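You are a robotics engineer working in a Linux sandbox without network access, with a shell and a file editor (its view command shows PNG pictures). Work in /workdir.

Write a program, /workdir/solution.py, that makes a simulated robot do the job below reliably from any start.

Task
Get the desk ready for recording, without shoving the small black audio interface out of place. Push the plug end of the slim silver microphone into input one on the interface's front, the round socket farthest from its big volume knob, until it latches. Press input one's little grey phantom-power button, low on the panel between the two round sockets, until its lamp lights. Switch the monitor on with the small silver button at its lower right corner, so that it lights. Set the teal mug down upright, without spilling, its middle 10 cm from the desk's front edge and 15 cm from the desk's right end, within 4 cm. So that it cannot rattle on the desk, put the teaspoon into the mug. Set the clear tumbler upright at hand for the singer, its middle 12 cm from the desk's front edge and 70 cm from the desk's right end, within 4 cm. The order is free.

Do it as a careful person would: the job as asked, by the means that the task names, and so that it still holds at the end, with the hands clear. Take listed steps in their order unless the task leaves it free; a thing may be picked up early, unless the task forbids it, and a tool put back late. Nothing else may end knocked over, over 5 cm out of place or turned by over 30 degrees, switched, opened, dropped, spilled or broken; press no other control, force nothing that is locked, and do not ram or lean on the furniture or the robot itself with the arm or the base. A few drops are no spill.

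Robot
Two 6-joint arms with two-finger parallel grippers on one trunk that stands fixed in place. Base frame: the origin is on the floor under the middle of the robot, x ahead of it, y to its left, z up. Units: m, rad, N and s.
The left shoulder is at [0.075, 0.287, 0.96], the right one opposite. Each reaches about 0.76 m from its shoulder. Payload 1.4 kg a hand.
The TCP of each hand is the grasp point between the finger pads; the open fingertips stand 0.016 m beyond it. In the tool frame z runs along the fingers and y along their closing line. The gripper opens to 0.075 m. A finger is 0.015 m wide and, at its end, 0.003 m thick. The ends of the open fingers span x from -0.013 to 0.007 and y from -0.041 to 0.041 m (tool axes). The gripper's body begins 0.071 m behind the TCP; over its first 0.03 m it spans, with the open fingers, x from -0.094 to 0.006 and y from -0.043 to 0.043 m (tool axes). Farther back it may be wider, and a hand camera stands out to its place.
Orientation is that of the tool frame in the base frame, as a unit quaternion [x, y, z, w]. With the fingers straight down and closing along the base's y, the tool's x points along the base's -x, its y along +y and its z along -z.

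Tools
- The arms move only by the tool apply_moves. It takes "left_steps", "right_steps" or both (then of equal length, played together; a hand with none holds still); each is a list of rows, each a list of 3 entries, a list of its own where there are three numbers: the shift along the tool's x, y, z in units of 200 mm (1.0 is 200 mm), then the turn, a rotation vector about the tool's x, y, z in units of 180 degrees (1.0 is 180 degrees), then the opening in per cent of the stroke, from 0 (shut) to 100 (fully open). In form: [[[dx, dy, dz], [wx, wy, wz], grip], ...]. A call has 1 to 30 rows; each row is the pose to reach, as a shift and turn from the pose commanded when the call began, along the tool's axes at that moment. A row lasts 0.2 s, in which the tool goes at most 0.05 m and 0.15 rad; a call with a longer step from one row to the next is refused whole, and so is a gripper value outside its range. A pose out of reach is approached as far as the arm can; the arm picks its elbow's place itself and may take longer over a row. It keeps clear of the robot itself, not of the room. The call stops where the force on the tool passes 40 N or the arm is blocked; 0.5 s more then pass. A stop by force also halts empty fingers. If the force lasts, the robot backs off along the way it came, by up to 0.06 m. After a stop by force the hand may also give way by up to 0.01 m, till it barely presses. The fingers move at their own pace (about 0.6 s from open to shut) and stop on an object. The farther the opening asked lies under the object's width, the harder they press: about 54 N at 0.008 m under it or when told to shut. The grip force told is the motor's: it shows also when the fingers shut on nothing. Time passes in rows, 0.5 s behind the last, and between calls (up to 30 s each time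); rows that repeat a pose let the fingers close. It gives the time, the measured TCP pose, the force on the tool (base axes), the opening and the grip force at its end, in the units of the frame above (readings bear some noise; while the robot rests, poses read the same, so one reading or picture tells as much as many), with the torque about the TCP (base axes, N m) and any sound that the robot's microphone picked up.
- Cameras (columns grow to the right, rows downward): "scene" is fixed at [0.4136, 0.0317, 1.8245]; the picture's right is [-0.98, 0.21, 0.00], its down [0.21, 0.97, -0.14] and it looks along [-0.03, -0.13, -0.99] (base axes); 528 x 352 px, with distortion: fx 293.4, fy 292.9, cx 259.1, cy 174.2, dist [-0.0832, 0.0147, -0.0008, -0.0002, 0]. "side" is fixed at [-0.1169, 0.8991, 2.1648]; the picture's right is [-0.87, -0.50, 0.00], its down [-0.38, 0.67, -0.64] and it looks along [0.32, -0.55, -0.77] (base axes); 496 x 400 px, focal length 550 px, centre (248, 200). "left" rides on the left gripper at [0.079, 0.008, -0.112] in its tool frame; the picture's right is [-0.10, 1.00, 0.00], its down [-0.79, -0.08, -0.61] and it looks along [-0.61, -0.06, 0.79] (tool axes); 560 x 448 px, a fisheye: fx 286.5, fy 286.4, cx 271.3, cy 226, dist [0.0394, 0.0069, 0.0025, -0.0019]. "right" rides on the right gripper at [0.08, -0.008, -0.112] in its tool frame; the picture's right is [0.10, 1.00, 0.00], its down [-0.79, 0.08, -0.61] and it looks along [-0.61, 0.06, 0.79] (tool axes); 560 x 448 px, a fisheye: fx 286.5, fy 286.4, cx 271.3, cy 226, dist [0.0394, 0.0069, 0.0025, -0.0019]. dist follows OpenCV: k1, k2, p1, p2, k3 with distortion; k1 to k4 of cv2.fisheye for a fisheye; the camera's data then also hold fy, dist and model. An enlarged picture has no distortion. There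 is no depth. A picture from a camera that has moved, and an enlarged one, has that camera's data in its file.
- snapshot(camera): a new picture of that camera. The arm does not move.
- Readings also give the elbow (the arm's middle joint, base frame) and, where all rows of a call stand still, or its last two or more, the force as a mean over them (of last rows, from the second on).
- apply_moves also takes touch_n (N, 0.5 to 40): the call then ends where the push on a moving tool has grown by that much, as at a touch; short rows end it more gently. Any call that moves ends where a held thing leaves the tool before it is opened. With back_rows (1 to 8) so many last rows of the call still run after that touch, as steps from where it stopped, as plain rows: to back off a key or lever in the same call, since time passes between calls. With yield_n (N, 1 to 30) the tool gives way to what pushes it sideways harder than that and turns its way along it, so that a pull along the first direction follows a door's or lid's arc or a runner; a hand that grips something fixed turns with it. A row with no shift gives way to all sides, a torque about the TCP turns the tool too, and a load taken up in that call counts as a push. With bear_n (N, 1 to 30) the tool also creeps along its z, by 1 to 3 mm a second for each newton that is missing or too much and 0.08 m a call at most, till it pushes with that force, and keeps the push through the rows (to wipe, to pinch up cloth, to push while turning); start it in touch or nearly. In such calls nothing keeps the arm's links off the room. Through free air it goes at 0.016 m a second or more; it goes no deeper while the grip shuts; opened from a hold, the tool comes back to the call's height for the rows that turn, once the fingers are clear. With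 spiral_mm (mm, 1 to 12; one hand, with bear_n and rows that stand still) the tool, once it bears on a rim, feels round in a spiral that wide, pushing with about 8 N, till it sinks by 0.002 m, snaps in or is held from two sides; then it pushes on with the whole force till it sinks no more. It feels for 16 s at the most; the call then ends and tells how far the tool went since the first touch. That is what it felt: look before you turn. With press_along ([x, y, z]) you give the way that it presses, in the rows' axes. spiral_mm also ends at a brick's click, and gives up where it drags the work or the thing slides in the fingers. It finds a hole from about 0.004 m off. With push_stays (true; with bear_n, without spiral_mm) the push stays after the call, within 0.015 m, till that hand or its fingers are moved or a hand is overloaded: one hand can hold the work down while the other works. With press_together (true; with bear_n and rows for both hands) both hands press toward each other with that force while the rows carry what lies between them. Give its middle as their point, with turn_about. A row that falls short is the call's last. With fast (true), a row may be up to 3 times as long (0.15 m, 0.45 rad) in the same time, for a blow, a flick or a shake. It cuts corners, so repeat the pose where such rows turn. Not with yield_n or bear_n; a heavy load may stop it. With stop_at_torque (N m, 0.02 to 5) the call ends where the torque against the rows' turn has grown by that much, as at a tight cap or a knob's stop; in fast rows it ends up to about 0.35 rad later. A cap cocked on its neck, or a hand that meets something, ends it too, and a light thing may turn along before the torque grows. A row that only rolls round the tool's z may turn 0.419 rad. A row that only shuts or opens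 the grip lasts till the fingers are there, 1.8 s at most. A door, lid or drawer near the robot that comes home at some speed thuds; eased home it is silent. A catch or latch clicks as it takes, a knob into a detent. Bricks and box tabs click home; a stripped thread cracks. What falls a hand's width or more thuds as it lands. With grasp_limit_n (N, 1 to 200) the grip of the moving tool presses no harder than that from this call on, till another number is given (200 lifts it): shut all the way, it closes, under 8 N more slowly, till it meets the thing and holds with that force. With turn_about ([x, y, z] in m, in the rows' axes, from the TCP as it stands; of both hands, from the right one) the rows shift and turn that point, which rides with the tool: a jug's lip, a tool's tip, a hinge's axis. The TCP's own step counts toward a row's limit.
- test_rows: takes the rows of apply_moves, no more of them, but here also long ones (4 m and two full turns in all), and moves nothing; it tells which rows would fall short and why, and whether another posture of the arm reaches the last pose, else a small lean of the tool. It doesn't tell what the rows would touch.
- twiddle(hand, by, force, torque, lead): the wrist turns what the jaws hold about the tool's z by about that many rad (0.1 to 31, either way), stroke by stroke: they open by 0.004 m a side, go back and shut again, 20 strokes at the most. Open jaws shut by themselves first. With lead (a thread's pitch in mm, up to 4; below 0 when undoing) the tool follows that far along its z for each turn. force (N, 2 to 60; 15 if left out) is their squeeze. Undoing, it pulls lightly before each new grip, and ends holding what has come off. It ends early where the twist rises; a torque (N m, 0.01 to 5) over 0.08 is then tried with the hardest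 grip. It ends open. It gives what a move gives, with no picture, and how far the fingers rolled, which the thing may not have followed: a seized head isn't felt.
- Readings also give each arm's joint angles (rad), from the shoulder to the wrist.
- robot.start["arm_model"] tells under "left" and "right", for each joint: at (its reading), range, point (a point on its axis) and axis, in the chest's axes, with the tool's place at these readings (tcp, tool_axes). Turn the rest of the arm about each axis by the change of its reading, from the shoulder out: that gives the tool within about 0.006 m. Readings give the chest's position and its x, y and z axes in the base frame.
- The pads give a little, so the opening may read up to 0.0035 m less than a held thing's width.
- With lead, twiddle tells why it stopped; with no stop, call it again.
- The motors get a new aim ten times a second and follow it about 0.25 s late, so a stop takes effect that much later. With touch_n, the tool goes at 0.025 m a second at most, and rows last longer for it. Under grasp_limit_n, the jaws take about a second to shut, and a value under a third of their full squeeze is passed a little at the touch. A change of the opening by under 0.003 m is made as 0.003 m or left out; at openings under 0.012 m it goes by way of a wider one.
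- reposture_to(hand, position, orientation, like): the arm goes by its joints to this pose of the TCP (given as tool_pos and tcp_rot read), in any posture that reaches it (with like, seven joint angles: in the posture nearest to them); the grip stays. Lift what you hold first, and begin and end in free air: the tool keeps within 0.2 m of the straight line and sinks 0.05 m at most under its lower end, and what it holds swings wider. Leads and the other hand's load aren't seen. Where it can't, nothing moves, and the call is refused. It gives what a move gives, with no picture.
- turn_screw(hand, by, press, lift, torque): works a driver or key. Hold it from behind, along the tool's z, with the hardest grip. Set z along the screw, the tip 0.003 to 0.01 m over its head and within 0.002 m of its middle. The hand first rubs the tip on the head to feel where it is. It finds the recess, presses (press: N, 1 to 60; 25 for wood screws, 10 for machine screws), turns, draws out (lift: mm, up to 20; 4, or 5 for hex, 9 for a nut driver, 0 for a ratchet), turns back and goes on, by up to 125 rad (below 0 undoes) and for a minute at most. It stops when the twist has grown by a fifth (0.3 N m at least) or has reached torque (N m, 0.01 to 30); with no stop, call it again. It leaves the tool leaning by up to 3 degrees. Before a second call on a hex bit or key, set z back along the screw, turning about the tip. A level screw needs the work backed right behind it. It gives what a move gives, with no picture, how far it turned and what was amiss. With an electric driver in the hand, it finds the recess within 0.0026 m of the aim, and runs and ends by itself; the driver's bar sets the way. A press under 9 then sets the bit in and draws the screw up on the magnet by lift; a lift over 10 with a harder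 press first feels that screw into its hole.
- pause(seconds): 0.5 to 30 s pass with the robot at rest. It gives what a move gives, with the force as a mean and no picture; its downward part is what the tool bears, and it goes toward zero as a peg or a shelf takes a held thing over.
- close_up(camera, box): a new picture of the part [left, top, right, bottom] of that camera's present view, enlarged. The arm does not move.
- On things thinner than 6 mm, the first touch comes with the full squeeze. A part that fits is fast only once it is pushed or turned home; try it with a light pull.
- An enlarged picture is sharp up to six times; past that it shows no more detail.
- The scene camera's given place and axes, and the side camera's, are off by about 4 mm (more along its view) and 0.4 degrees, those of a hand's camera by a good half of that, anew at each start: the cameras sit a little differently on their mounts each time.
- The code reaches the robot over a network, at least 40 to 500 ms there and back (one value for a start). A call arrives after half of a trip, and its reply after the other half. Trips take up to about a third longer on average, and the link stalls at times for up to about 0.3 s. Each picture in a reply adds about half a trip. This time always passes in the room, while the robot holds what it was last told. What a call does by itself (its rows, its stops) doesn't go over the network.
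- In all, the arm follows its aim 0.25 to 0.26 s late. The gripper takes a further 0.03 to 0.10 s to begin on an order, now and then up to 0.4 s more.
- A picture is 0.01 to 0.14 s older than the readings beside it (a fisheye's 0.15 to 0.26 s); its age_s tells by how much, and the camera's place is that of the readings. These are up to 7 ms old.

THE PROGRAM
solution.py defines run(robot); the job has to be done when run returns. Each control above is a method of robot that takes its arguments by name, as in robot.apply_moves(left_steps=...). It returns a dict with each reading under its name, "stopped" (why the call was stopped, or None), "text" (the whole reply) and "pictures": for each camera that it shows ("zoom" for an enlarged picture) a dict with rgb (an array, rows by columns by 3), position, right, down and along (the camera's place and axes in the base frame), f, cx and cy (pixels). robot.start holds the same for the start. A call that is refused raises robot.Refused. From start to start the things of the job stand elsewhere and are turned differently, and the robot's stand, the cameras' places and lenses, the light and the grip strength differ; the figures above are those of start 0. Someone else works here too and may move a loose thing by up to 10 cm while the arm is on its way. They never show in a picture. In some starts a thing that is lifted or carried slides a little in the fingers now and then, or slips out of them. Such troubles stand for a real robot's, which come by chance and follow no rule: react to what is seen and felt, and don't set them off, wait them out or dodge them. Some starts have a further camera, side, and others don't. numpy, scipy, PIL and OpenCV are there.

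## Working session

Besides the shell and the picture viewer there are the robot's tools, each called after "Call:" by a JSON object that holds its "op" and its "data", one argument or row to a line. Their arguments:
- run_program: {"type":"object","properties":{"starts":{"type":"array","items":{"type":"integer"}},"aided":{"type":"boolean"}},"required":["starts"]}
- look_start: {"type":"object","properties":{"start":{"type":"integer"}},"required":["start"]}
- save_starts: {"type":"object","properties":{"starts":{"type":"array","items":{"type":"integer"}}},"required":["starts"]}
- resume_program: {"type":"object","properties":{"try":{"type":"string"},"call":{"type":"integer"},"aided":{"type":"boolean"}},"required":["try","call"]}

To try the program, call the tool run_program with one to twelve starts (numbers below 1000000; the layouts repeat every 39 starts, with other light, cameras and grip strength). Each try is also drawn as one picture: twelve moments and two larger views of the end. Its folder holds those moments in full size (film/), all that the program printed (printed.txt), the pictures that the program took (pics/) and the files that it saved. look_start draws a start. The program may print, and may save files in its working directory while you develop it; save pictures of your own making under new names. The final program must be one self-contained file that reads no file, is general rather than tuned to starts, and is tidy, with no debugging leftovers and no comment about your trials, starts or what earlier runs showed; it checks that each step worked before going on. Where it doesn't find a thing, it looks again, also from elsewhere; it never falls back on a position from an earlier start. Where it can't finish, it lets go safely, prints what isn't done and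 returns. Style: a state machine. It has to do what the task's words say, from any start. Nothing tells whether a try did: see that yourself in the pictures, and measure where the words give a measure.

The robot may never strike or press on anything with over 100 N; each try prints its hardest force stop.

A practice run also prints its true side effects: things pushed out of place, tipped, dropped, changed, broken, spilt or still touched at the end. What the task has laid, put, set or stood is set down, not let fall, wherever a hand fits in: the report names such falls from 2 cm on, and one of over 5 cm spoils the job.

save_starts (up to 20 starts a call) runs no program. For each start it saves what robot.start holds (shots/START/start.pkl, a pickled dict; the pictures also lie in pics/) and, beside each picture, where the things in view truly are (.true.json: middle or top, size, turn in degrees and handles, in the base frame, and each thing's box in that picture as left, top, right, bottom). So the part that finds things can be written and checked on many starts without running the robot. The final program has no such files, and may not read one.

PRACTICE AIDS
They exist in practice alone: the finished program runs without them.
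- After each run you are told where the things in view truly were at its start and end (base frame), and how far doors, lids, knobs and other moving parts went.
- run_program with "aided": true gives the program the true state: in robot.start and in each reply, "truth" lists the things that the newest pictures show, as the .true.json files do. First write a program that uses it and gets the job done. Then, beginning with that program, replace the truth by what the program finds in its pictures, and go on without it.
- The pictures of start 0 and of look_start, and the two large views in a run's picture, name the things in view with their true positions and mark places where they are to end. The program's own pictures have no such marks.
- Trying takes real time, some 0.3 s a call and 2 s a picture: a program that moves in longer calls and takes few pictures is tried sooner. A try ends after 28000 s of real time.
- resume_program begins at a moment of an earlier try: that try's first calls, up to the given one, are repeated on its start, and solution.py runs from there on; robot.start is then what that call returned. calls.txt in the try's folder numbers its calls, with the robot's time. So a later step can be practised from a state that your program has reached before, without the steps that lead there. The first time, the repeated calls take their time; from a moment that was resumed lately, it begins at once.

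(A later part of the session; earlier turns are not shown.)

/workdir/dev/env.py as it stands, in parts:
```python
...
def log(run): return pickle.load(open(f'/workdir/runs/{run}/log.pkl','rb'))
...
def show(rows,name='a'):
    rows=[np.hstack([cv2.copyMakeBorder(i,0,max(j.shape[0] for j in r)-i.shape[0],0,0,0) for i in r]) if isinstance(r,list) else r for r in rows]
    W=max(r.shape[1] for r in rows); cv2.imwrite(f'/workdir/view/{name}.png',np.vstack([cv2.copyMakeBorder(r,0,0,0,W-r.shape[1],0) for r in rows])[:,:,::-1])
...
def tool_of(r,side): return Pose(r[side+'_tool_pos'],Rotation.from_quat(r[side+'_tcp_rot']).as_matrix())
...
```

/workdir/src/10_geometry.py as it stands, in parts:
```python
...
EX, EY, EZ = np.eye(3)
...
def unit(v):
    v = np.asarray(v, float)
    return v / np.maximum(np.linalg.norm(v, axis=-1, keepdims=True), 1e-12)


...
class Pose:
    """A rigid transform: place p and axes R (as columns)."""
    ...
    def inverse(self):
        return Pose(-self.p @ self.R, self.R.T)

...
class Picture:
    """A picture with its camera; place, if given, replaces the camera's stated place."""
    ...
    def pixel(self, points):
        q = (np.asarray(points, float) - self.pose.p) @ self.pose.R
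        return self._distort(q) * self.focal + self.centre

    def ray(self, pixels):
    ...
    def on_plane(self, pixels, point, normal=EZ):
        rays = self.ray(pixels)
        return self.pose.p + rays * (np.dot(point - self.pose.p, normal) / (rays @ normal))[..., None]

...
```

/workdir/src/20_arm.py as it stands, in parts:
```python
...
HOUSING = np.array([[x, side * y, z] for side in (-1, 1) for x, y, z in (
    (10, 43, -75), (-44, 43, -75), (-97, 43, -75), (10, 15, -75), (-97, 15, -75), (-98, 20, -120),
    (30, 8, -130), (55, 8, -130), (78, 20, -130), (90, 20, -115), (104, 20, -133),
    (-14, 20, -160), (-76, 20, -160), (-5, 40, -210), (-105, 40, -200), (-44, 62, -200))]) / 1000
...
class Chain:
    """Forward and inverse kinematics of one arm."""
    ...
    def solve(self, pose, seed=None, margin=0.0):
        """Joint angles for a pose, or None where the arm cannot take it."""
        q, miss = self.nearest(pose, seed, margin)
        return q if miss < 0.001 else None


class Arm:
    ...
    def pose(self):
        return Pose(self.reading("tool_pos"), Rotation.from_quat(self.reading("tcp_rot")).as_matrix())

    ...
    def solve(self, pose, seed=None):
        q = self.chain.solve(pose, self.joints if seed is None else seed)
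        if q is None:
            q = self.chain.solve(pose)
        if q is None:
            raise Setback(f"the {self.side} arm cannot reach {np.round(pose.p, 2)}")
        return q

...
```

```bash
cd /workdir; cat src/65_plugging.py src/80_job.py src/90_run.py
```

```text
# ---------------------------------------------------------------- the microphone and the interface

MIC_OPENING = 0.045
PLUG_GRIP = Pose([0.022, 0, 0.008], tool_turn(0, 35 * DEGREE))     # the tool's pose in the lying microphone's axes
SEATED = -0.0122                                                   # gap of the plug's end once it is home
AIMS = np.array([(-0.8, -0.2), (-1.6, -0.2), (-0.8, -1), (-2.4, -0.2), (-0.8, 0.6), (0.3, -0.2)]) / 1000     # up, left


def steady_interface(rig, desk):
    """Press on the lid behind input one with the right hand, so that the interface cannot slide."""
    arm, spot = rig.right, desk.panel()([0.03, 0.0215, -0.048])
    poses = (Pose(spot - R @ TIP, R) for R in (tool_turn(62 * DEGREE, pitch * DEGREE) for pitch in range(30, 65, 5)))
    pose = next((pose for pose in poses if arm.reaches(pose.shifted([0.01, 0.01, 0.04]))), None)
    if pose is None:
        raise Setback("the interface is out of reach")
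    arm.opening = 0.0
    arm.travel(pose.shifted(0.045 * EZ))
    arm.glide(pose.shifted(0.03 * EZ), speed=0.03, rest=2)
    arm.touch_down(0.056, 0.004)
    note("touch", (arm.pose(TIP) - spot) * 1e3)
    for force in (3, 8, 13):
        arm.lean(-force * EZ, arm.pose(TIP))
    note("hold", (arm.pose(TIP) - spot) * 1e3)
    if arm.pose(TIP)[2] < spot[2] - 0.022:
        raise Setback("the fingers are not on the interface's lid")


def can_grip_microphone(desk, arm, mic, tool):
    hand = mic @ tool
    return (desk.hand_room(hand, MIC_OPENING, (MIC,)) > 0.008
            and arm.reaches(*(hand.shifted(rise * EZ) for rise in (0, 0.03, 0.065))))


def ready_to_plug(desk, arm, mic):
    """Whether the arm can take the microphone from this pose straight to the socket."""
    before = plug_pose(desk.panel(), 0.03)
    way = [mic.shifted(0.015 * EZ).toward(Pose(before.p, turn(EZ * bearing(before.R[:, 0]))), share)
           for share in np.linspace(0, 1, 10)]
    return (abs(wrap(bearing(mic.R[:, 0]) - bearing(before.R[:, 0]))) < 0.8
            and can_grip_microphone(desk, arm, mic, PLUG_GRIP) and arm.reaches(*(pose @ PLUG_GRIP for pose in way))
            and all(desk.room(MIC, pose) > 0.006 and desk.hand_room(pose @ PLUG_GRIP, 0.02, (MIC,)) > 0.006 for pose in way))


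def plan_shifting(rig, desk):
    """An arm, a grip and a way that lay the microphone where it is ready to be plugged in; or None."""
    mic = desk.place(MIC)
    spots = [desk.corner @ Pose([x, y, MIC.level], np.eye(3))
             for x in np.arange(0.085, 0.15, 0.01) for y in np.arange(0.56, 0.72, 0.02)]
    spots = [spot for spot in sorted(spots, key=lambda spot: flat_distance(spot.p, mic.p))
             if desk.room(MIC, spot) > 0.015 and ready_to_plug(desk, rig.left, spot.shifted(-0.01 * EX))]
    for arm, pitch, along, yaw in product((rig.left, rig.right), (10, 0, 20, 32), (0.02, 0.035, 0.0), (0.0, np.pi)):
        tool = Pose([along, 0, 0.008], tool_turn(yaw, pitch * DEGREE))
        if can_grip_microphone(desk, arm, mic.shifted(-0.006 * EX), tool):
            for spot in spots:
                way = can_grip_microphone(desk, arm, spot, tool) and low_way(desk, arm, MIC, tool.inverse(), mic, spot)
                if way:
                    return arm, tool, spot, way
    return None


def pick_microphone(rig, desk, arm, tool):
    """Grip it and lift it a little. Gives the hand's pose at the grip, and the microphone's in the tool's axes."""
    seen = known = desk.places[MIC]
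    arm.opening = MIC_OPENING
    arm.travel((known @ tool).shifted(0.065 * EZ))
    for reach, rise in ((0.035, 0.025), (0.012, 0.0)):
        seen = look_at(rig, arm.side, MIC, seen, reach)
        note("mic", (seen.p - known.p) * 1e3, np.degrees(turn_of(seen.R)))
        if abs(wrap(bearing(seen.R[:, 0]) - bearing(known.R[:, 0]))) > 0.25:
            raise Setback("the microphone has been turned")
        arm.step_to((Pose(seen.p, turn(EZ * bearing(seen.R[:, 0]))) @ tool).shifted(rise * EZ))
    hand = arm.pose
    arm.grip(0.0, grasp_limit_n=200)
    arm.glide(arm.aim.shifted(0.022 * EZ), speed=0.05, rest=1)
    return hand, hand.inverse() @ seen


def shift_microphone(rig, desk, plan):
    arm, tool, spot, way = plan
    hand, grip = pick_microphone(rig, desk, arm, tool)
    try:
        look_in_hand(rig, arm, MIC, grip)
        arm.follow(way, speed=0.08, rest=1)
        hand, desk.places[MIC] = spot @ tool, spot
    finally:
        if arm.holds:
            lay_down(arm, hand, MIC_OPENING)


def plug_pose(panel, gap, aside=(0.0, 0.0)):
    """The microphone's pose with its plug's end so far before socket one, and its slot toward the latch."""
    return panel @ Pose([-aside[1], aside[0], gap], np.c_[EY, -EX, EZ]) @ MIC.END.inverse()


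class Plugging:
    """Guides the held microphone into socket one; both are seen in the same pictures."""

    def __init__(self, rig, arm, panel, grip):
        self.rig, self.arm, self.panel, self.grip = rig, arm, panel, grip

    @property
    def plug(self):
        return self.arm.pose @ self.grip @ MIC.END

    @property
    def out(self):
        return self.panel.R[:, 2]

    def hand(self, gap, aside=(0.0, 0.0)):
        return plug_pose(self.panel, gap, aside) @ self.grip.inverse()

    def measure(self, reach=15, spread=0.07, play=0.03):
        """Look anew. Gives the gap between the plug's end and the panel."""
        points = np.vstack([self.panel([[0.095, 0, 0], [-0.02, 0.02, 0]]), self.plug([0, 0, 0.11])])
        picture = self.rig.close_up(self.arm.side, points, reach / 1200)
        self.panel = PANEL.find(picture, self.panel, reach, spread, play)
        pose, share = MIC.held(picture, self.arm.pose @ self.grip)
        if share < MIC.least_held_share:
            raise Setback("the microphone has slipped in the hand")
        self.grip = self.arm.pose.inverse() @ pose
        note("plug", self.panel.inverse()(self.plug.p) * 1e3, np.degrees(turn_of(plug_pose(self.panel, 0).R.T @ pose.R)).round(0), share, tr("box"))
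        return self.panel.inverse()(self.plug.p)[2]

    def approach(self):
        self.arm.follow([self.hand(0.032).shifted(0.004 * EZ)], speed=0.08, rest=2)
        self.measure(30, 0.15, 0.15)
        for gap in (0.018, 0.008):
            self.arm.step_to(self.hand(gap))
            self.measure()
        self.arm.poise()

    def enter(self):
        """Try aims around the socket's middle until the plug sinks in under a light push."""
        for aside in AIMS:
            self.arm.run_up(self.hand(-0.003, aside), 0.01 * self.out)
            self.arm.lean(-3 * self.out, self.plug.p)
            if self.measure() < -0.0045:
                return
            self.arm.relax()
        raise Setback("the plug does not find the socket")

    def push(self, force):
        """Push along the socket's axis, turning the microphone into line about its plug's end."""
        lined_up = Pose(self.plug.p, (plug_pose(self.panel, 0) @ MIC.END).R) @ (self.grip @ MIC.END).inverse()
        self.arm.lean(-force * self.out, self.plug.p, lined_up)

    def latch(self):
        """Push harder and harder till it snaps home, then try it with a light pull."""
        self.rig.heard = ""
        for force in (4, 5, 6, 7, 8, 10, 12):
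            self.push(force)
            note("push", force)
            if "snap" in self.rig.heard or force > 5 and self.measure() < SEATED:
                break
        self.push(-3)
        home = self.measure() < SEATED
        self.arm.relax()
        if not home:
            raise Setback("the plug has not latched")

    def back_out(self):
        if self.arm.pressing:
            self.arm.relax()
        gap = self.panel.inverse()(self.plug.p)[2]
        self.arm.glide(self.arm.aim.shifted(max(0.03 - gap, 0) * self.out), speed=0.03, rest=1)


def plug_microphone(rig, desk):
    arm = rig.left
    hand, grip = pick_microphone(rig, desk, arm, PLUG_GRIP)
    plugging = Plugging(rig, arm, desk.panel(), grip)
    try:
        plugging.grip = look_in_hand(rig, arm, MIC, grip)
        plugging.approach()
        plugging.enter()
        plugging.latch()
    except Setback:
        if arm.holds:
            plugging.back_out()
            arm.follow([hand.shifted(0.02 * EZ)], speed=0.08, rest=1)
            lay_down(arm, hand, MIC_OPENING)
        raise
    desk.places[MIC] = plug_pose(desk.panel(), SEATED)
    arm.grip(0.04)
    arm.glide(arm.aim.shifted(0.035 * EZ + 0.005 * plugging.out), speed=0.05, rest=1)
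    note("pic", rig.close_up(arm.side, plugging.panel([0.03, 0, 0.02]), 0.07), tr("mic"), tr("box"))


# ---------------------------------------------------------------- the job

MOST_TRIES = 5                                    # at any one part of the job


class Job:
    """The state machine. Each state is a method that gives the next state; a Setback leads to recover."""

    def __init__(self, robot):
        self.rig, self.desk = Rig(robot), Desk()
        self.tries = Counter()
        self.phantom_on = self.plugged = self.monitor_on = False

    def run(self):
        state = self.prepare
        while state is not None:
            note("==", state.__name__)
            try:
                state = state()
            except Setback as setback:
                print(f"{state.__name__}: {setback}")
                note("SETBACK", setback)
                self.tries[self.recover] += 1
                state = self.recover if self.tries[self.recover] <= 5 * MOST_TRIES else self.finish

    def parts(self):
        """The parts of the job that are not done: the state that does each, and what is wanting."""
        known = self.desk.corner is not None
        return [(state, wanting) for state, done, wanting in (
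            (self.put_spoon_in_mug, self.desk.spoon_in_mug(), "the teaspoon is not in the mug"),
            (self.set_mug, known and self.desk.at_goal(MUG), "the mug is not in its place"),
            (self.switch_phantom_on, self.phantom_on, "phantom power is not switched on"),
            (self.plug_in, self.plugged, "the microphone is not plugged in"),
            (self.set_tumbler, known and self.desk.at_goal(TUMBLER), "the tumbler is not in its place"),
            (self.switch_monitor_on, self.monitor_on, "the monitor is not switched on")) if not done]

    def prepare(self):
        for arm in self.rig.arms.values():
            arm.settle_at(arm.pose)
        for arm in self.rig.arms.values():
            arm.park()
            calibrate(self.rig, arm)
        return self.look

    def clear_away(self):
        """Take both hands off the desk, the left one first."""
        for arm in (self.rig.left, self.rig.right):
            if arm.pressing:
                arm.relax()
                arm.glide(arm.aim.shifted(0.04 * EZ), speed=0.06)
            arm.park()

    def recover(self):
        for arm in self.rig.arms.values():
            if arm.holds:
                arm.grip(arm.width + 0.02)
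        return self.look

    def look(self):
        """Find the interface and everything that is still loose."""
        self.clear_away()
        things = [INTERFACE, MUG, TUMBLER] + [SPOON] * (not self.desk.spoon_in_mug()) + [MIC] * (not self.plugged)
        survey(self.rig, self.desk, things)
        if self.desk.corner is None:
            raise Setback("the desk's edges are not in sight")
        return self.choose

    def choose(self):
        for state, _ in self.parts():
            if self.tries[state] < MOST_TRIES:
                self.tries[state] += 1
                return state
        return self.finish

    def make_room(self, possible, why):
        found = plan_making_room(self.rig, self.desk, possible)
        if found is None:
            raise Setback(why)
        move_vessel(self.rig, self.desk, *found)
        return self.look

    def put_spoon_in_mug(self):
        rig, desk = self.rig, self.desk
        if SPOON not in desk.places:
            return self.check_spoon
        plan = plan_dipping(rig, desk)
        if plan:
            dip_spoon(rig, desk, plan)
            return self.check_spoon
        plan = not dipping_grip(desk, rig.right, desk.places[SPOON]) and plan_turning(rig, desk)
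        if plan:
            turn_spoon(rig, desk, plan)
            return self.look
        return self.make_room(lambda then: plan_dipping(rig, then) or plan_turning(rig, then),
                              "the hands cannot get at the teaspoon")

    def check_spoon(self):
        if not look_into_mug(self.rig, self.desk):
            raise Setback("the teaspoon is not seen in the mug")
        return self.look

    def set_vessel(self, vessel):
        plan = plan_move(self.rig, self.desk, vessel, self.desk.goal(vessel))
        if plan is None:
            raise Setback(f"there is no way to take {vessel.name} to its place")
        move_vessel(self.rig, self.desk, vessel, plan)

    def set_mug(self):
        self.set_vessel(MUG)
        return self.check_spoon if self.desk.spoon_in_mug() else self.look

    def set_tumbler(self):
        self.set_vessel(TUMBLER)
        return self.look

    def fetch_microphone(self):
        """Bring the microphone to where the left hand can take it straight to the socket."""
        rig, desk = self.rig, self.desk
        plan = plan_shifting(rig, desk)
        if plan:
            shift_microphone(rig, desk, plan)
            return self.look
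        return self.make_room(lambda then: ready_to_plug(then, rig.left, then.place(MIC)) or plan_shifting(rig, then),
                              "the hands cannot get at the microphone")

    def microphone_ready(self):
        return MIC in self.desk.places and ready_to_plug(self.desk, self.rig.left, self.desk.places[MIC])

    def switch_phantom_on(self):
        rig, desk = self.rig, self.desk
        if not self.plugged and MIC in desk.places and not self.microphone_ready() and self.tries[self.switch_phantom_on] < 3:
            return self.fetch_microphone
        if phantom_fingering(desk, rig.left) is None:
            return self.make_room(lambda then: phantom_fingering(then, rig.left),
                                  "the hand cannot get at the phantom-power button")
        if not rig.right.pressing:
            steady_interface(rig, desk)
        rig.heard = ""
        try:
            press_phantom(rig, desk)
        finally:
            self.phantom_on = rig.heard.count("click") % 2 == 1
        return self.choose

    def plug_in(self):
        if not self.microphone_ready():
            self.clear_away()
            return self.fetch_microphone
        if not self.rig.right.pressing:
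            steady_interface(self.rig, self.desk)
        plug_microphone(self.rig, self.desk)
        self.plugged = True
        return self.look

    def switch_monitor_on(self):
        self.clear_away()
        self.monitor_on = switch_monitor_on(self.rig, self.desk)
        return self.look

    def finish(self):
        with suppress(Setback):
            self.clear_away()
        wanting = [text for _, text in self.parts()]
        print("Not done: " + "; ".join(wanting) + "." if wanting else "The desk is ready for recording.")
        return None


def run(robot):
    Job(robot).run()
```

```bash
cd /workdir; ls runs | tail -20; ls runs/032_start9 runs/032_start9/film; cat dev/env.py; cat tools/pics.py; cat tools/n.sh
```

```text
025_start3
025_start30
025_start33
025_start36
025_start5
025_start6
026_start0
027_start0
028_start0
029_start2
030_start0
031_start9
032_start1
032_start9
033_start0
033_start1
033_start2
033_start5
034_start0
034_start4
runs/032_start9:
calls.txt
film
film.png
log.pkl
moves.pkl
notes.txt
pics
printed.txt
solution.py

runs/032_start9/film:
00_0s.png
01_38s.png
02_73s.png
03_127s.png
04_182s.png
05_262s.png
06_374s.png
07_520s.png
08_683s.png
09_846s.png
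10_995s.png
11_1160s.png
import pickle,glob,json,sys,time
def note(*a): pass
for _f in sorted(glob.glob("/workdir/src/[1-8]*.py")): exec(compile(open(_f).read(),_f,"exec"))
np.set_printoptions(precision=4, suppress=True, linewidth=200); D=np.radians
def log(run): return pickle.load(open(f'/workdir/runs/{run}/log.pkl','rb'))
def pic(r): return Picture(list(r['pictures'].values())[0])
def tagged(run,tag): return [pic(r) for n,k,r in log(run) if r.get('tag')==tag]
def truth(r): return {t['name']:t for t in r.get('truth',[])}
def flat(p,pose,a0,a1,b0,b1,s):
    A,B=np.meshgrid(np.arange(a0,a1,1/s),np.arange(b1,b0,-1/s))
    im=p.sample(p.pixel(pose(np.stack([A,B,0*A],-1)/1e3))).copy()
    return im
def ticks(im,a0,a1,b0,b1,s,step=10):
    im=im.copy()
    for A in range(int(np.ceil(a0/step)*step),int(a1),step): x=int((A-a0)*s); cv2.putText(im,str(A),(x+1,10),0,0.35,(255,255,0)); cv2.line(im,(x,0),(x,14),(255,255,0))
    for B in range(int(np.ceil(b0/step)*step),int(b1),step): y=int((b1-B)*s); cv2.putText(im,str(B),(0,y),0,0.35,(255,255,0)); cv2.line(im,(0,y),(14,y),(255,255,0))
    return im
def show(rows,name='a'):
    rows=[np.hstack([cv2.copyMakeBorder(i,0,max(j.shape[0] for j in r)-i.shape[0],0,0,0) for i in r]) if isinstance(r,list) else r for r in rows]
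    W=max(r.shape[1] for r in rows); cv2.imwrite(f'/workdir/view/{name}.png',np.vstack([cv2.copyMakeBorder(r,0,0,0,W-r.shape[1],0) for r in rows])[:,:,::-1])
def grid(ims,cols,name='a'): show([ims[i:i+cols] for i in range(0,len(ims),cols)],name)
def true_panel(T):
    g=T['audio interface']; a=heading(np.radians(g['yaw'])); R=turn(a*np.radians(g['tilt']-90))@np.c_[a,EZ,np.cross(a,EZ)]
    return Pose(np.array(g['centre'])-R@[0.0895,0.0005,-0.0645],R)
def true_bezel(T):
    o=np.array(T['desk front']['top'])-[0.385,0.25,0.728]
    return Pose(o+[0.722,0.135,0.868],turn(-EZ*0.195)@np.c_[-EY,EZ,-EX])
def overlay(p,pose,edges_of,im=None,k=1):
    im=(p.rgb.copy() if k==1 else cv2.resize(p.rgb,None,fx=k,fy=k,interpolation=cv2.INTER_CUBIC)) if im is None else im
    for line,_,_ in edges_of(pose.inverse()(p.pose.p)):
        for q in p.pixel(pose(line)):
            if np.all(np.abs(q)<5000): cv2.circle(im,tuple(np.round(((q+0.5)*k-0.5)).astype(int)),1,(0,255,0),-1)
    return im
def tool_of(r,side): return Pose(r[side+'_tool_pos'],Rotation.from_quat(r[side+'_tcp_rot']).as_matrix())
def withtool(run,side):
    last=None
    for i,(n,k,r) in enumerate(log(run)):
        if 'left_tool_pos' in r: last=r
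        if n in('snapshot','close_up') and k['camera']==side: yield i,r.get('tag'),pic(r),tool_of(last,side),last[side+'_gripper_width']
def true_mic(T):
    return Pose(np.array(T['condenser microphone']['centre'])+[0.08,0,0],np.c_[EZ,EY,-EX])
def layout(s):
    T={}
    for f in sorted(glob.glob(f'/workdir/shots/{s%39}/pics/*.true.json')):
        for t in json.load(open(f))['things']: T.setdefault(t['name'],t)
    return T
S=[3,5,6,10,14,17,24,26,27,30,33,36]
def ortho(ps,z,g):
    P=Pose([0.42,0,z],np.c_[-EY,EX,EZ]); out=None
    for p in ps:
        f,seen=flattened(p,P,560,290,g)
        out=f*seen[...,None] if out is None else np.where(seen[...,None],f,out)
    return out
def true_pose(T,th):
    if th is MUG:
        t=T['mug']; h=heading(D(t['yaw'])); return Pose(np.r_[(np.array(t['centre'])-0.019*h)[:2],0.823],turn(EZ*D(t['yaw'])))
    if th is TUMBLER: return Pose(np.r_[T['tumbler']['centre'][:2],0.82],np.eye(3))
    if th is SPOON: return Pose(T['teaspoon']['centre'],turn(EZ*D(T['teaspoon']['yaw'])))
    if th is MIC: return Pose(T['condenser microphone']['centre'],np.eye(3))
    t=T['audio interface']; return Pose(t['centre'],turn(EZ*D(t['yaw']+90)))
def P_(run,i):
    n,k,r=log(run)[i]; return Picture(list(r['pictures'].values())[0])
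import sys,pickle,cv2,numpy as np,glob
# pics.py cols size run:sel,sel,.. run:...   sel = call number or calling function name
cols,size=int(sys.argv[1]),int(sys.argv[2]); ims=[]
for arg in sys.argv[3:]:
  pat,sel=arg.split(':'); sel=sel.split(',')
  for d in sorted(glob.glob(f'/workdir/runs/{pat}*' if '_' not in pat else f'/workdir/runs/{pat}')):
    run=d.split('/')[-1]; got=[]
    for i,(n,k,r) in enumerate(pickle.load(open(d+'/log.pkl','rb'))):
        if r.get('pictures') and n!='start' and (str(i) in sel or any(f in sel for f in r.get('by',[])[:5])):
            im=list(r['pictures'].values())[0]['rgb'][:,:,::-1]; s=size/max(im.shape[:2]); im=cv2.resize(im,None,fx=s,fy=s,interpolation=cv2.INTER_AREA if s<1 else cv2.INTER_CUBIC)
            cv2.putText(im,f"{run.replace('start','')} #{i}",(3,12),0,0.4,(0,255,255),1); got.append(im)
    ims+=got[-1:] if 'last' in sel else got[:1] if 'first' in sel else got
H=max(i.shape[0] for i in ims);W=max(i.shape[1] for i in ims)
while len(ims)%cols: ims.append(np.zeros((H,W,3),np.uint8))
ims=[cv2.copyMakeBorder(i,0,H-i.shape[0],0,W-i.shape[1],0) for i in ims]
cv2.imwrite('/workdir/view/a.png',np.vstack([np.hstack(ims[i:i+cols]) for i in range(0,len(ims),cols)])); print(len(ims))
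#!/bin/bash
# n.sh RUN [grep-pattern]
grep -v '^ *[~^]' /workdir/runs/$1/notes.txt | grep -v ' find \| cal \| survey scene' | cut -c1-${W:-170}
```

View /workdir/start0/pics/000_side.png

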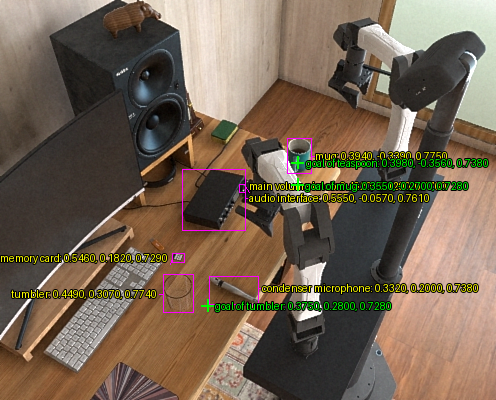

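```bash
cd /workdir; cat > dev/b1.py <<'E'
exec(open('/workdir/dev/env.py').read())
st=pickle.load(open('shots/0/start.pkl','rb'))
ims=[]
for cam in ('side','scene'):
    p=Picture(st['pictures'][cam]); k=2
    im=cv2.resize(np.clip(p.rgb.astype(np.float32)**0.6*255**0.4,0,255).astype(np.uint8),None,fx=k,fy=k,interpolation=cv2.INTER_CUBIC)
    for z,c in ((0.86,(255,0,0)),(0.90,(0,255,0))):
        for x in (-0.1,0.15,0.2):
            for y in np.arange(-0.45,0.451,0.05):
                q=p.pixel([x,y,z]); cv2.circle(im,tuple(np.round((q+.5)*k).astype(int)),2,c,-1)
    ims.append(im)
show([ims[0][300:800,400:],ims[1][:420,:]],'a')
E
python3 dev/b1.py
```

```text
(no output)
```

View /workdir/view/a.png

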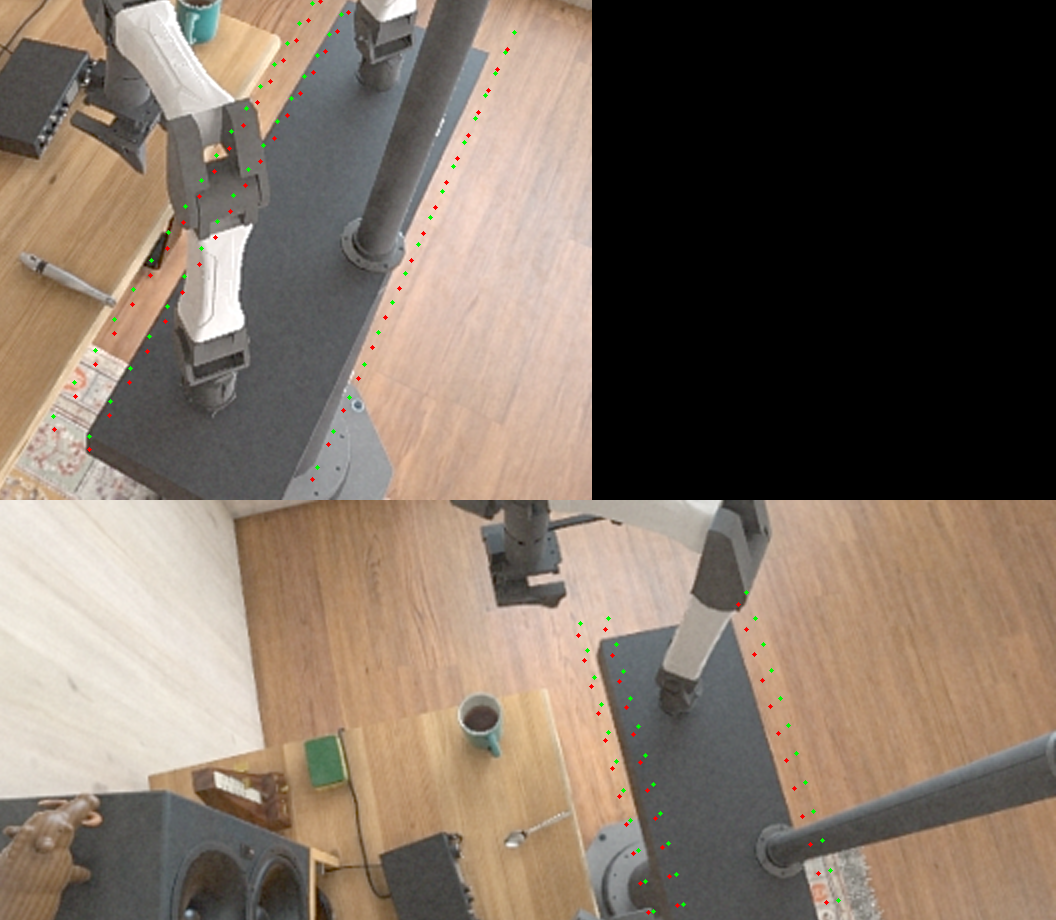

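```bash
cd /workdir; cat > dev/b1.py <<'E'
exec(open('/workdir/dev/env.py').read())
st=pickle.load(open('shots/0/start.pkl','rb'))
a,b=Picture(st['pictures']['side']),Picture(st['pictures']['scene'])
def tri(u,v):
    rs=[a.ray(np.array(u)/2-0.5),b.ray(np.array(v)/2-0.5)]; ps=[a.pose.p,b.pose.p]
    M=[np.eye(3)-np.outer(r,r) for r in rs]; x=np.linalg.solve(sum(M),sum(m@p for m,p in zip(M,ps))); return x,[np.linalg.norm(m@(x-p)) for m,p in zip(M,ps)]
print(tri((347+400,3+300),(604,142)))
print('mast',tri((373+400,243+300),(782,351)))
for z in (0.86,0.88,0.9): print(z,a.on_plane(np.array([86+400,437+300])/2-.5,z*EZ),a.on_plane(np.array([347+400,3+300])/2-.5,z*EZ),a.on_plane(np.array([488+400,52+300])/2-.5,z*EZ),b.on_plane(np.array([604,142])/2-.5,z*EZ))
for s in range(0,39,4):
    st=pickle.load(open(f'shots/{s}/start.pkl','rb')); print(s,st['chest position'],st['arm_model']['left']['point'][0])
L=log('032_start9')
for i in range(56,66):
    n,k,r=L[i]
    if 'right_tool_pos' in r:
        T=tool_of(r,'right'); H=T(HOUSING); j=np.argsort(H[:,0])[:2]
        print(i,T.p,r['right_wrist_force'],r['right_moment'],H[j].round(3).tolist())
E
python3 dev/b1.py
```

```text
(array([ 0.1587, -0.4265,  0.8553]), [np.float64(0.0028076253861491884), np.float64(0.002807625386149261)])
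mast (array([-0.0459,  0.0018,  0.8637]), [np.float64(0.0012484315233250783), np.float64(0.001248431523325067)])
0.86 [0.1609 0.4393 0.86  ] [ 0.1593 -0.4187  0.86  ] [-0.0762 -0.4281  0.86  ] [ 0.1577 -0.4265  0.86  ]
0.88 [0.1566 0.4463 0.88  ] [ 0.1551 -0.3985  0.88  ] [-0.0768 -0.4078  0.88  ] [ 0.163 -0.417  0.88 ]
0.9 [0.1524 0.4534 0.9   ] [ 0.1508 -0.3783  0.9   ] [-0.0775 -0.3874  0.9   ] [ 0.1683 -0.4075  0.9   ]
0 [0.0, 0.0, 0.9601] [0.06, 0.3, -0.0409]
4 [0.0001, 0.0, 0.9601] [0.06, 0.3, -0.0409]
8 [-0.0001, 0.0001, 0.96] [0.06, 0.3, -0.0409]
12 [-0.0001, 0.0, 0.9601] [0.06, 0.3, -0.0409]
16 [0.0002, -0.0002, 0.96] [0.06, 0.3, -0.0409]
20 [-0.0001, -0.0, 0.96] [0.06, 0.3, -0.0409]
24 [-0.0, -0.0, 0.9602] [0.06, 0.3, -0.0409]
28 [-0.0002, 0.0001, 0.96] [0.06, 0.3, -0.0409]
32 [0.0002, -0.0, 0.96] [0.06, 0.3, -0.0409]
36 [-0.0, -0.0, 0.9601] [0.06, 0.3, -0.0409]
57 [ 0.3204 -0.2374  0.9138] [6.3, 3.2, -0.2] [-0.06, 0.01, -0.04] [[0.261, -0.289, 1.064], [0.267, -0.281, 1.044]]
58 [ 0.2519 -0.135   0.8963] [3.0, 2.4, 0.9] [-0.04, 0.07, -0.09] [[0.168, -0.06, 1.078], [0.175, 0.003, 1.063]]
59 [ 0.2517 -0.1329  0.8286] [0.4, -0.8, 11.6] [0.91, 0.9, -0.15] [[0.168, -0.061, 1.012], [0.175, 0.002, 0.997]]
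61 [ 0.2429 -0.1368  0.8111] [2.5, -2.9, 37.2] [3.12, 2.82, -0.05] [[0.179, -0.07, 1.004], [0.183, -0.038, 0.871]]
63 [ 0.2494 -0.1665  0.7508] [-5.0, 3.1, 17.5] [0.26, 0.16, -0.06] [[0.152, -0.073, 0.917], [0.164, -0.012, 0.897]]
64 [ 0.2481 -0.1655  0.75  ] [0.1, 0.3, -0.3] [-0.05, -0.02, 0.0] [[0.169, -0.078, 0.928], [0.179, -0.017, 0.911]]
65 [ 0.2481 -0.1653  0.7498] [-1.2, -1.4, 2.5] [-0.03, -0.05, 0.01] [[0.169, -0.078, 0.928], [0.179, -0.017, 0.91]]
```

```bash
cd /workdir; cat > dev/b1.py <<'E'
exec(open('/workdir/dev/env.py').read())
L=log('032_start9')
st=L[0][2]
ch=Chain(st['arm_model']['right'],Pose(st['chest position'],np.eye(3)))
for i in range(58,64):
    n,k,r=L[i]
    if 'right_tool_pos' in r:
        T=tool_of(r,'right'); F=np.array(r['right_wrist_force']); M=np.array(r['right_moment'])
        print(i,n,T.p,F,M,'line',T.p+np.cross(F,M)/(F@F),'cam',T([0.08,-0.008,-0.112]),T([0.104,0,-0.133]),T([0.09,0,-0.115]),'z',T.R[:,2], r['right_joint angles'], r['text'][:150])
print(L[0][2]['text'][:1500])
E
python3 dev/b1.py; sed -n 50,70p runs/032_start9/calls.txt | cut -c1-150
```

```text
58 apply_moves [ 0.2519 -0.135   0.8963] [3.  2.4 0.9] [-0.04  0.07 -0.09] line [ 0.234 -0.12   0.916] cam [ 0.2709 -0.1805  1.025 ] [ 0.2674 -0.1998  1.0514] [ 0.2653 -0.1911  1.0304] z [ 0.0671 -0.246  -0.9669] [0.967, 0.229, 0.0, 1.981, 1.1, 1.765, -0.834] time: 94.6
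left_tool_pos: [-0.0, 0.6195, 1.0013]
left_tcp_rot: [0.867, -0.499, -0.002, 0.0]
left_wrist_force: [1.1, -1.8, 0.5]
left_moment: [-0.02, 0.
59 apply_moves [ 0.2517 -0.1329  0.8286] [ 0.4 -0.8 11.6] [ 0.91  0.9  -0.15] line [ 0.1755 -0.0545  0.8366] cam [ 0.2717 -0.1801  0.9566] [ 0.2685 -0.1997  0.9827] [ 0.2662 -0.1908  0.9619] z [ 0.0635 -0.2324 -0.9705] [0.967, 0.358, 0.0, 2.114, 0.827, 1.756, -0.843] time: 96.2
left_tool_pos: [-0.0, 0.6195, 1.0013]
left_tcp_rot: [0.867, -0.499, -0.002, 0.0]
left_wrist_force: [0.7, -0.7, -0.3]
left_moment: [0.01, 0.
61 apply_moves [ 0.2429 -0.1368  0.8111] [ 2.5 -2.9 37.2] [ 3.12  2.82 -0.05] line [ 0.168  -0.0537  0.8226] cam [ 0.271  -0.1913  0.9346] [ 0.2689 -0.2121  0.96  ] [ 0.2654 -0.202   0.9398] z [-0.0299 -0.1858 -0.9821] [0.923, 0.38, 0.0, 2.145, 0.784, 1.658, -0.853] time: 99.1
left_tool_pos: [-0.0, 0.6195, 1.0013]
left_tcp_rot: [0.867, -0.499, -0.002, 0.0]
left_wrist_force: [-0.9, -2.0, -0.6]
left_moment: [0.0, -0
63 apply_moves [ 0.2494 -0.1665  0.7508] [-5.   3.1 17.5] [ 0.26  0.16 -0.06] line [ 0.2406 -0.154   0.7461] cam [ 0.253  -0.2022  0.8839] [ 0.2459 -0.2191  0.9112] [ 0.2464 -0.2121  0.8895] z [ 0.1508 -0.3266 -0.933 ] [0.969, 0.578, 0.0, 2.274, 0.482, 1.885, -0.761] time: 102.6
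left_tool_pos: [-0.0, 0.6195, 1.0013]
left_tcp_rot: [0.867, -0.499, -0.002, 0.0]
left_wrist_force: [0.9, -1.6, -0.1]
left_moment: [-0.01, 
time: 0.0
left_tool_pos: [0.2591, 0.0872, 1.0145]
left_tcp_rot: [0.002, 1.0, -0.003, 0.003]
left_wrist_force: [0.5, 0.3, -0.5]
left_moment: [0.01, 0.02, -0.03]
left_gripper_width: 0.0751
left_gripper_force: 0.0
left_joint angles: [0.719, 0.197, 0.0, 1.47, 1.466, 1.571, 0.716]
left_elbow: [0.114, 0.253, 1.2188]
right_tool_pos: [0.3001, -0.1424, 1.0139]
right_tcp_rot: [-0.001, 1.0, -0.003, -0.005]
right_wrist_force: [0.9, -1.0, 0.0]
right_moment: [0.01, 0.0, 0.03]
right_gripper_width: 0.0751
right_gripper_force: 0.1
right_joint angles: [0.508, 0.223, 0.0, 1.443, 1.487, 1.571, 0.504]
right_elbow: [0.1279, -0.262, 1.2169]
chest position: [0.0001, 0.0001, 0.96]
chest axes: [[1.0, -0.0002, 0.0], [0.0002, 1.0, 0.0], [0.0, 0.0, 1.0]]
50 81.0 s apply_moves
51 82.0 s reposture_to
52 82.3 s close_up
53 82.9 s close_up
54 83.4 s close_up
55 84.0 s close_up
56 84.8 s close_up
57 92.2 s apply_moves
58 94.6 s apply_moves
59 96.2 s apply_moves
60 96.5 s close_up
61 99.1 s apply_moves
62 99.4 s close_up
63 102.6 s apply_moves
64 104.3 s apply_moves
65 105.5 s apply_moves
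66 106.7 s apply_moves
67 108.2 s apply_moves
68 110.2 s apply_moves
69 111.8 s apply_moves
70 114.0 s apply_moves
```

```bash
cd /workdir; python3 - <<'E'
import cv2,numpy as np
a=cv2.imread('runs/032_start9/film/02_73s.png'); b=cv2.imread('runs/032_start9/film/03_127s.png'); print(a.shape)
cv2.imwrite('view/a.png',np.hstack([a,b]))
E
grep -n "#5[5-9] \|#6[0-5] " runs/032_start9/notes.txt | cut -c1-160
```

```text
(400, 640, 3)
27:#55 t82 find the teaspoon 0 0.625
28:#55 t82 survey scene teaspoon [ 0.263 -0.176  0.735]y-75 err [ 1.7 -8.7] -1
29:#56 t82 find the microphone 0 1
30:#56 t82 survey scene microphone [0.285 0.192 0.738]y0 err [ 2.6 -8.3] 0
31:#56 t82 == choose
32:#56 t82 == put_spoon_in_mug
33:#60 t96 find the teaspoon 1 0.7
34:#62 t99 find the teaspoon 1 0.794
```

```bash
cd /workdir; cat > dev/b1.py <<'E'
exec(open('/workdir/dev/env.py').read())
L=log('032_start9')
for i in (59,61):
    n,k,r=L[i]
    T=tool_of(r,'right'); F=np.array(r['right_wrist_force']); M=np.array(r['right_moment'])
    p=T.p+np.cross(F,M)/(F@F); u=unit(F)
    for z in (0.86,0.88,0.9): q=p+u*(z-p[2])/u[2]; print(i,q,T.inverse()(q)*1e3)
    H=T(HOUSING); d=np.hypot(np.maximum(H[:,0]-0.16,0),np.maximum(H[:,2]-0.86,0)); j=np.argsort(d)[:3]; print(d[j],HOUSING[j]*1e3,H[j])
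# closest free approaches in all logs
import os
res=[]
for run in sorted(os.listdir('runs')):
    if not os.path.exists(f'runs/{run}/log.pkl') or run[:3]<'026': continue
    for i,(n,k,r) in enumerate(log(run)):
        for s in ('left','right'):
            if s+'_tool_pos' in r and n=='apply_moves' and s+'_steps' in k:
                H=tool_of(r,s)(HOUSING); d=np.hypot(np.maximum(H[:,0]-0.16,0),np.maximum(H[:,2]-0.86,0))+(np.abs(H[:,1])>0.45); j=d.argmin()
                res.append((round(d[j],3),run,i,s,HOUSING[j]*1e3,H[j].round(3),r[s+'_wrist_force'],r[s+'_moment']))
seen=Counter()
for x in sorted(res,key=lambda x:x[0])[:150]:
    seen[x[1],x[2]//8]+=1
    if seen[x[1],x[2]//8]<2: print(*x)
E
python3 dev/b1.py | head -40
```

```text
59 [ 0.1763 -0.0561  0.86  ] [-82.9088  53.6841 -53.1173]
59 [ 0.177  -0.0575  0.88  ] [-76.6272  53.2951 -72.1638]
59 [ 0.1776 -0.0588  0.9   ] [-70.3457  52.9061 -91.2103]
[0.0282 0.0463 0.0521] [[-97.  43. -75.]
 [-44.  43. -75.]
 [-97.  15. -75.]] [[ 0.1818 -0.0351  0.8779]
 [ 0.1946 -0.0849  0.8906]
 [ 0.2089 -0.0281  0.878 ]]
61 [ 0.1705 -0.0566  0.86  ] [-83.826   57.8005 -60.7558]
61 [ 0.1718 -0.0582  0.88  ] [-78.5335  58.1655 -80.149 ]
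61 [ 0.1732 -0.0598  0.9   ] [-73.2411  58.5306 -99.5421]
[0.025  0.0393 0.0507] [[-97.  43. -75.]
 [-44.  43. -75.]
 [-97.  15. -75.]] [[ 0.1826 -0.0383  0.8707]
 [ 0.1938 -0.0893  0.88  ]
 [ 0.21   -0.0326  0.8688]]
0.017 032_start9 361 left [  -5.   40. -210.] [0.177 0.028 0.854] [-1.1, 1.9, 3.8] [0.04, 0.05, 0.0]
0.018 032_start9 290 left [ 104.  -20. -133.] [0.178 0.175 0.861] [2.2, 1.2, 5.7] [-0.09, 0.07, -0.02]
0.019 032_start9 376 left [  -5.   40. -210.] [0.179 0.026 0.855] [-0.7, -0.2, 2.1] [0.05, 0.04, 0.05]
0.02 032_start9 372 left [  -5.   40. -210.] [0.18  0.034 0.841] [1.3, -0.7, -1.5] [0.07, 0.08, -0.07]
0.021 032_start9 63 right [-97.  43. -75.] [ 0.181 -0.061  0.783] [-5.0, 3.1, 17.5] [0.26, 0.16, -0.06]
0.021 032_start9 458 left [  -5.   40. -210.] [0.181 0.053 0.853] [-0.5, 1.4, 3.4] [0.04, 0.02, 0.03]
0.023 032_start9 68 right [-97.  43. -75.] [ 0.183 -0.06   0.795] [-1.2, 0.2, 1.7] [0.01, -0.03, 0.03]
0.023 032_start9 246 right [  90.   20. -115.] [ 0.156 -0.331  0.883] [0.3, 0.0, 2.0] [-0.01, 0.11, -0.03]
0.025 032_start9 34 right [ 104.  -20. -133.] [ 0.178 -0.155  0.877] [-0.6, 0.0, 3.2] [-0.02, -0.02, -0.02]
0.026 032_start9 30 right [ 104.  -20. -133.] [ 0.179 -0.155  0.878] [0.8, 1.1, 2.3] [0.02, 0.05, -0.03]
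0.026 032_start9 392 left [  -5.   40. -210.] [0.186 0.032 0.848] [0.6, 0.2, 0.1] [-0.07, 0.0, 0.01]
0.027 032_start1 265 left [ 104.  -20. -133.] [0.187 0.129 0.817] [-2.3, 0.4, -1.7] [0.02, -0.06, 0.02]
0.027 032_start9 145 right [-97.  43. -75.] [ 0.187 -0.002  0.858] [2.4, -0.5, 2.7] [0.02, 0.16, -0.07]
0.027 032_start9 190 right [-97.  43. -75.] [ 0.187 -0.005  0.849] [1.9, -3.5, 2.2] [0.1, 0.16, -0.09]
0.027 032_start9 480 left [ 104.   20. -133.] [0.187 0.047 0.827] [-0.9, 3.7, 0.0] [-0.05, 0.01, -0.08]
0.028 032_start9 468 left [  -5.   40. -210.] [0.188 0.057 0.841] [0.4, 0.8, 1.1] [0.02, 0.04, -0.06]
0.029 032_start1 306 left [ 104.  -20. -133.] [0.189 0.128 0.807] [-1.9, -0.6, 1.3] [0.05, 0.02, 0.01]
0.029 032_start1 351 left [ 104.  -20. -133.] [0.189 0.123 0.816] [0.6, 0.2, -4.2] [-0.04, -0.04, -0.02]
0.029 032_start9 143 right [-97.  43. -75.] [ 0.188 -0.004  0.868] [0.6, 0.5, 1.5] [-0.01, 0.07, -0.05]
0.029 032_start9 478 left [ 104.  -20. -133.] [0.189 0.174 0.82 ] [0.2, -0.6, -4.0] [-0.03, -0.02, 0.0]
0.03 030_start0 62 left [ 104.  -20. -133.] [0.19  0.184 0.814] [0.1, -0.8, -3.2] [-0.02, -0.06, 0.0]
0.032 032_start1 263 left [ 104.  -20. -133.] [0.192 0.126 0.8  ] [-0.4, 1.2, 4.1] [-0.04, 0.05, -0.03]
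0.032 032_start1 313 left [ 104.  -20. -133.] [0.192 0.127 0.836] [-0.1, 0.5, -1.5] [-0.08, -0.03, 0.04]
0.037 032_start9 90 right [ 104.  -20. -133.] [ 0.194 -0.077  0.877] [-0.5, 0.3, 6.4] [-0.1, 0.0, -0.06]
```

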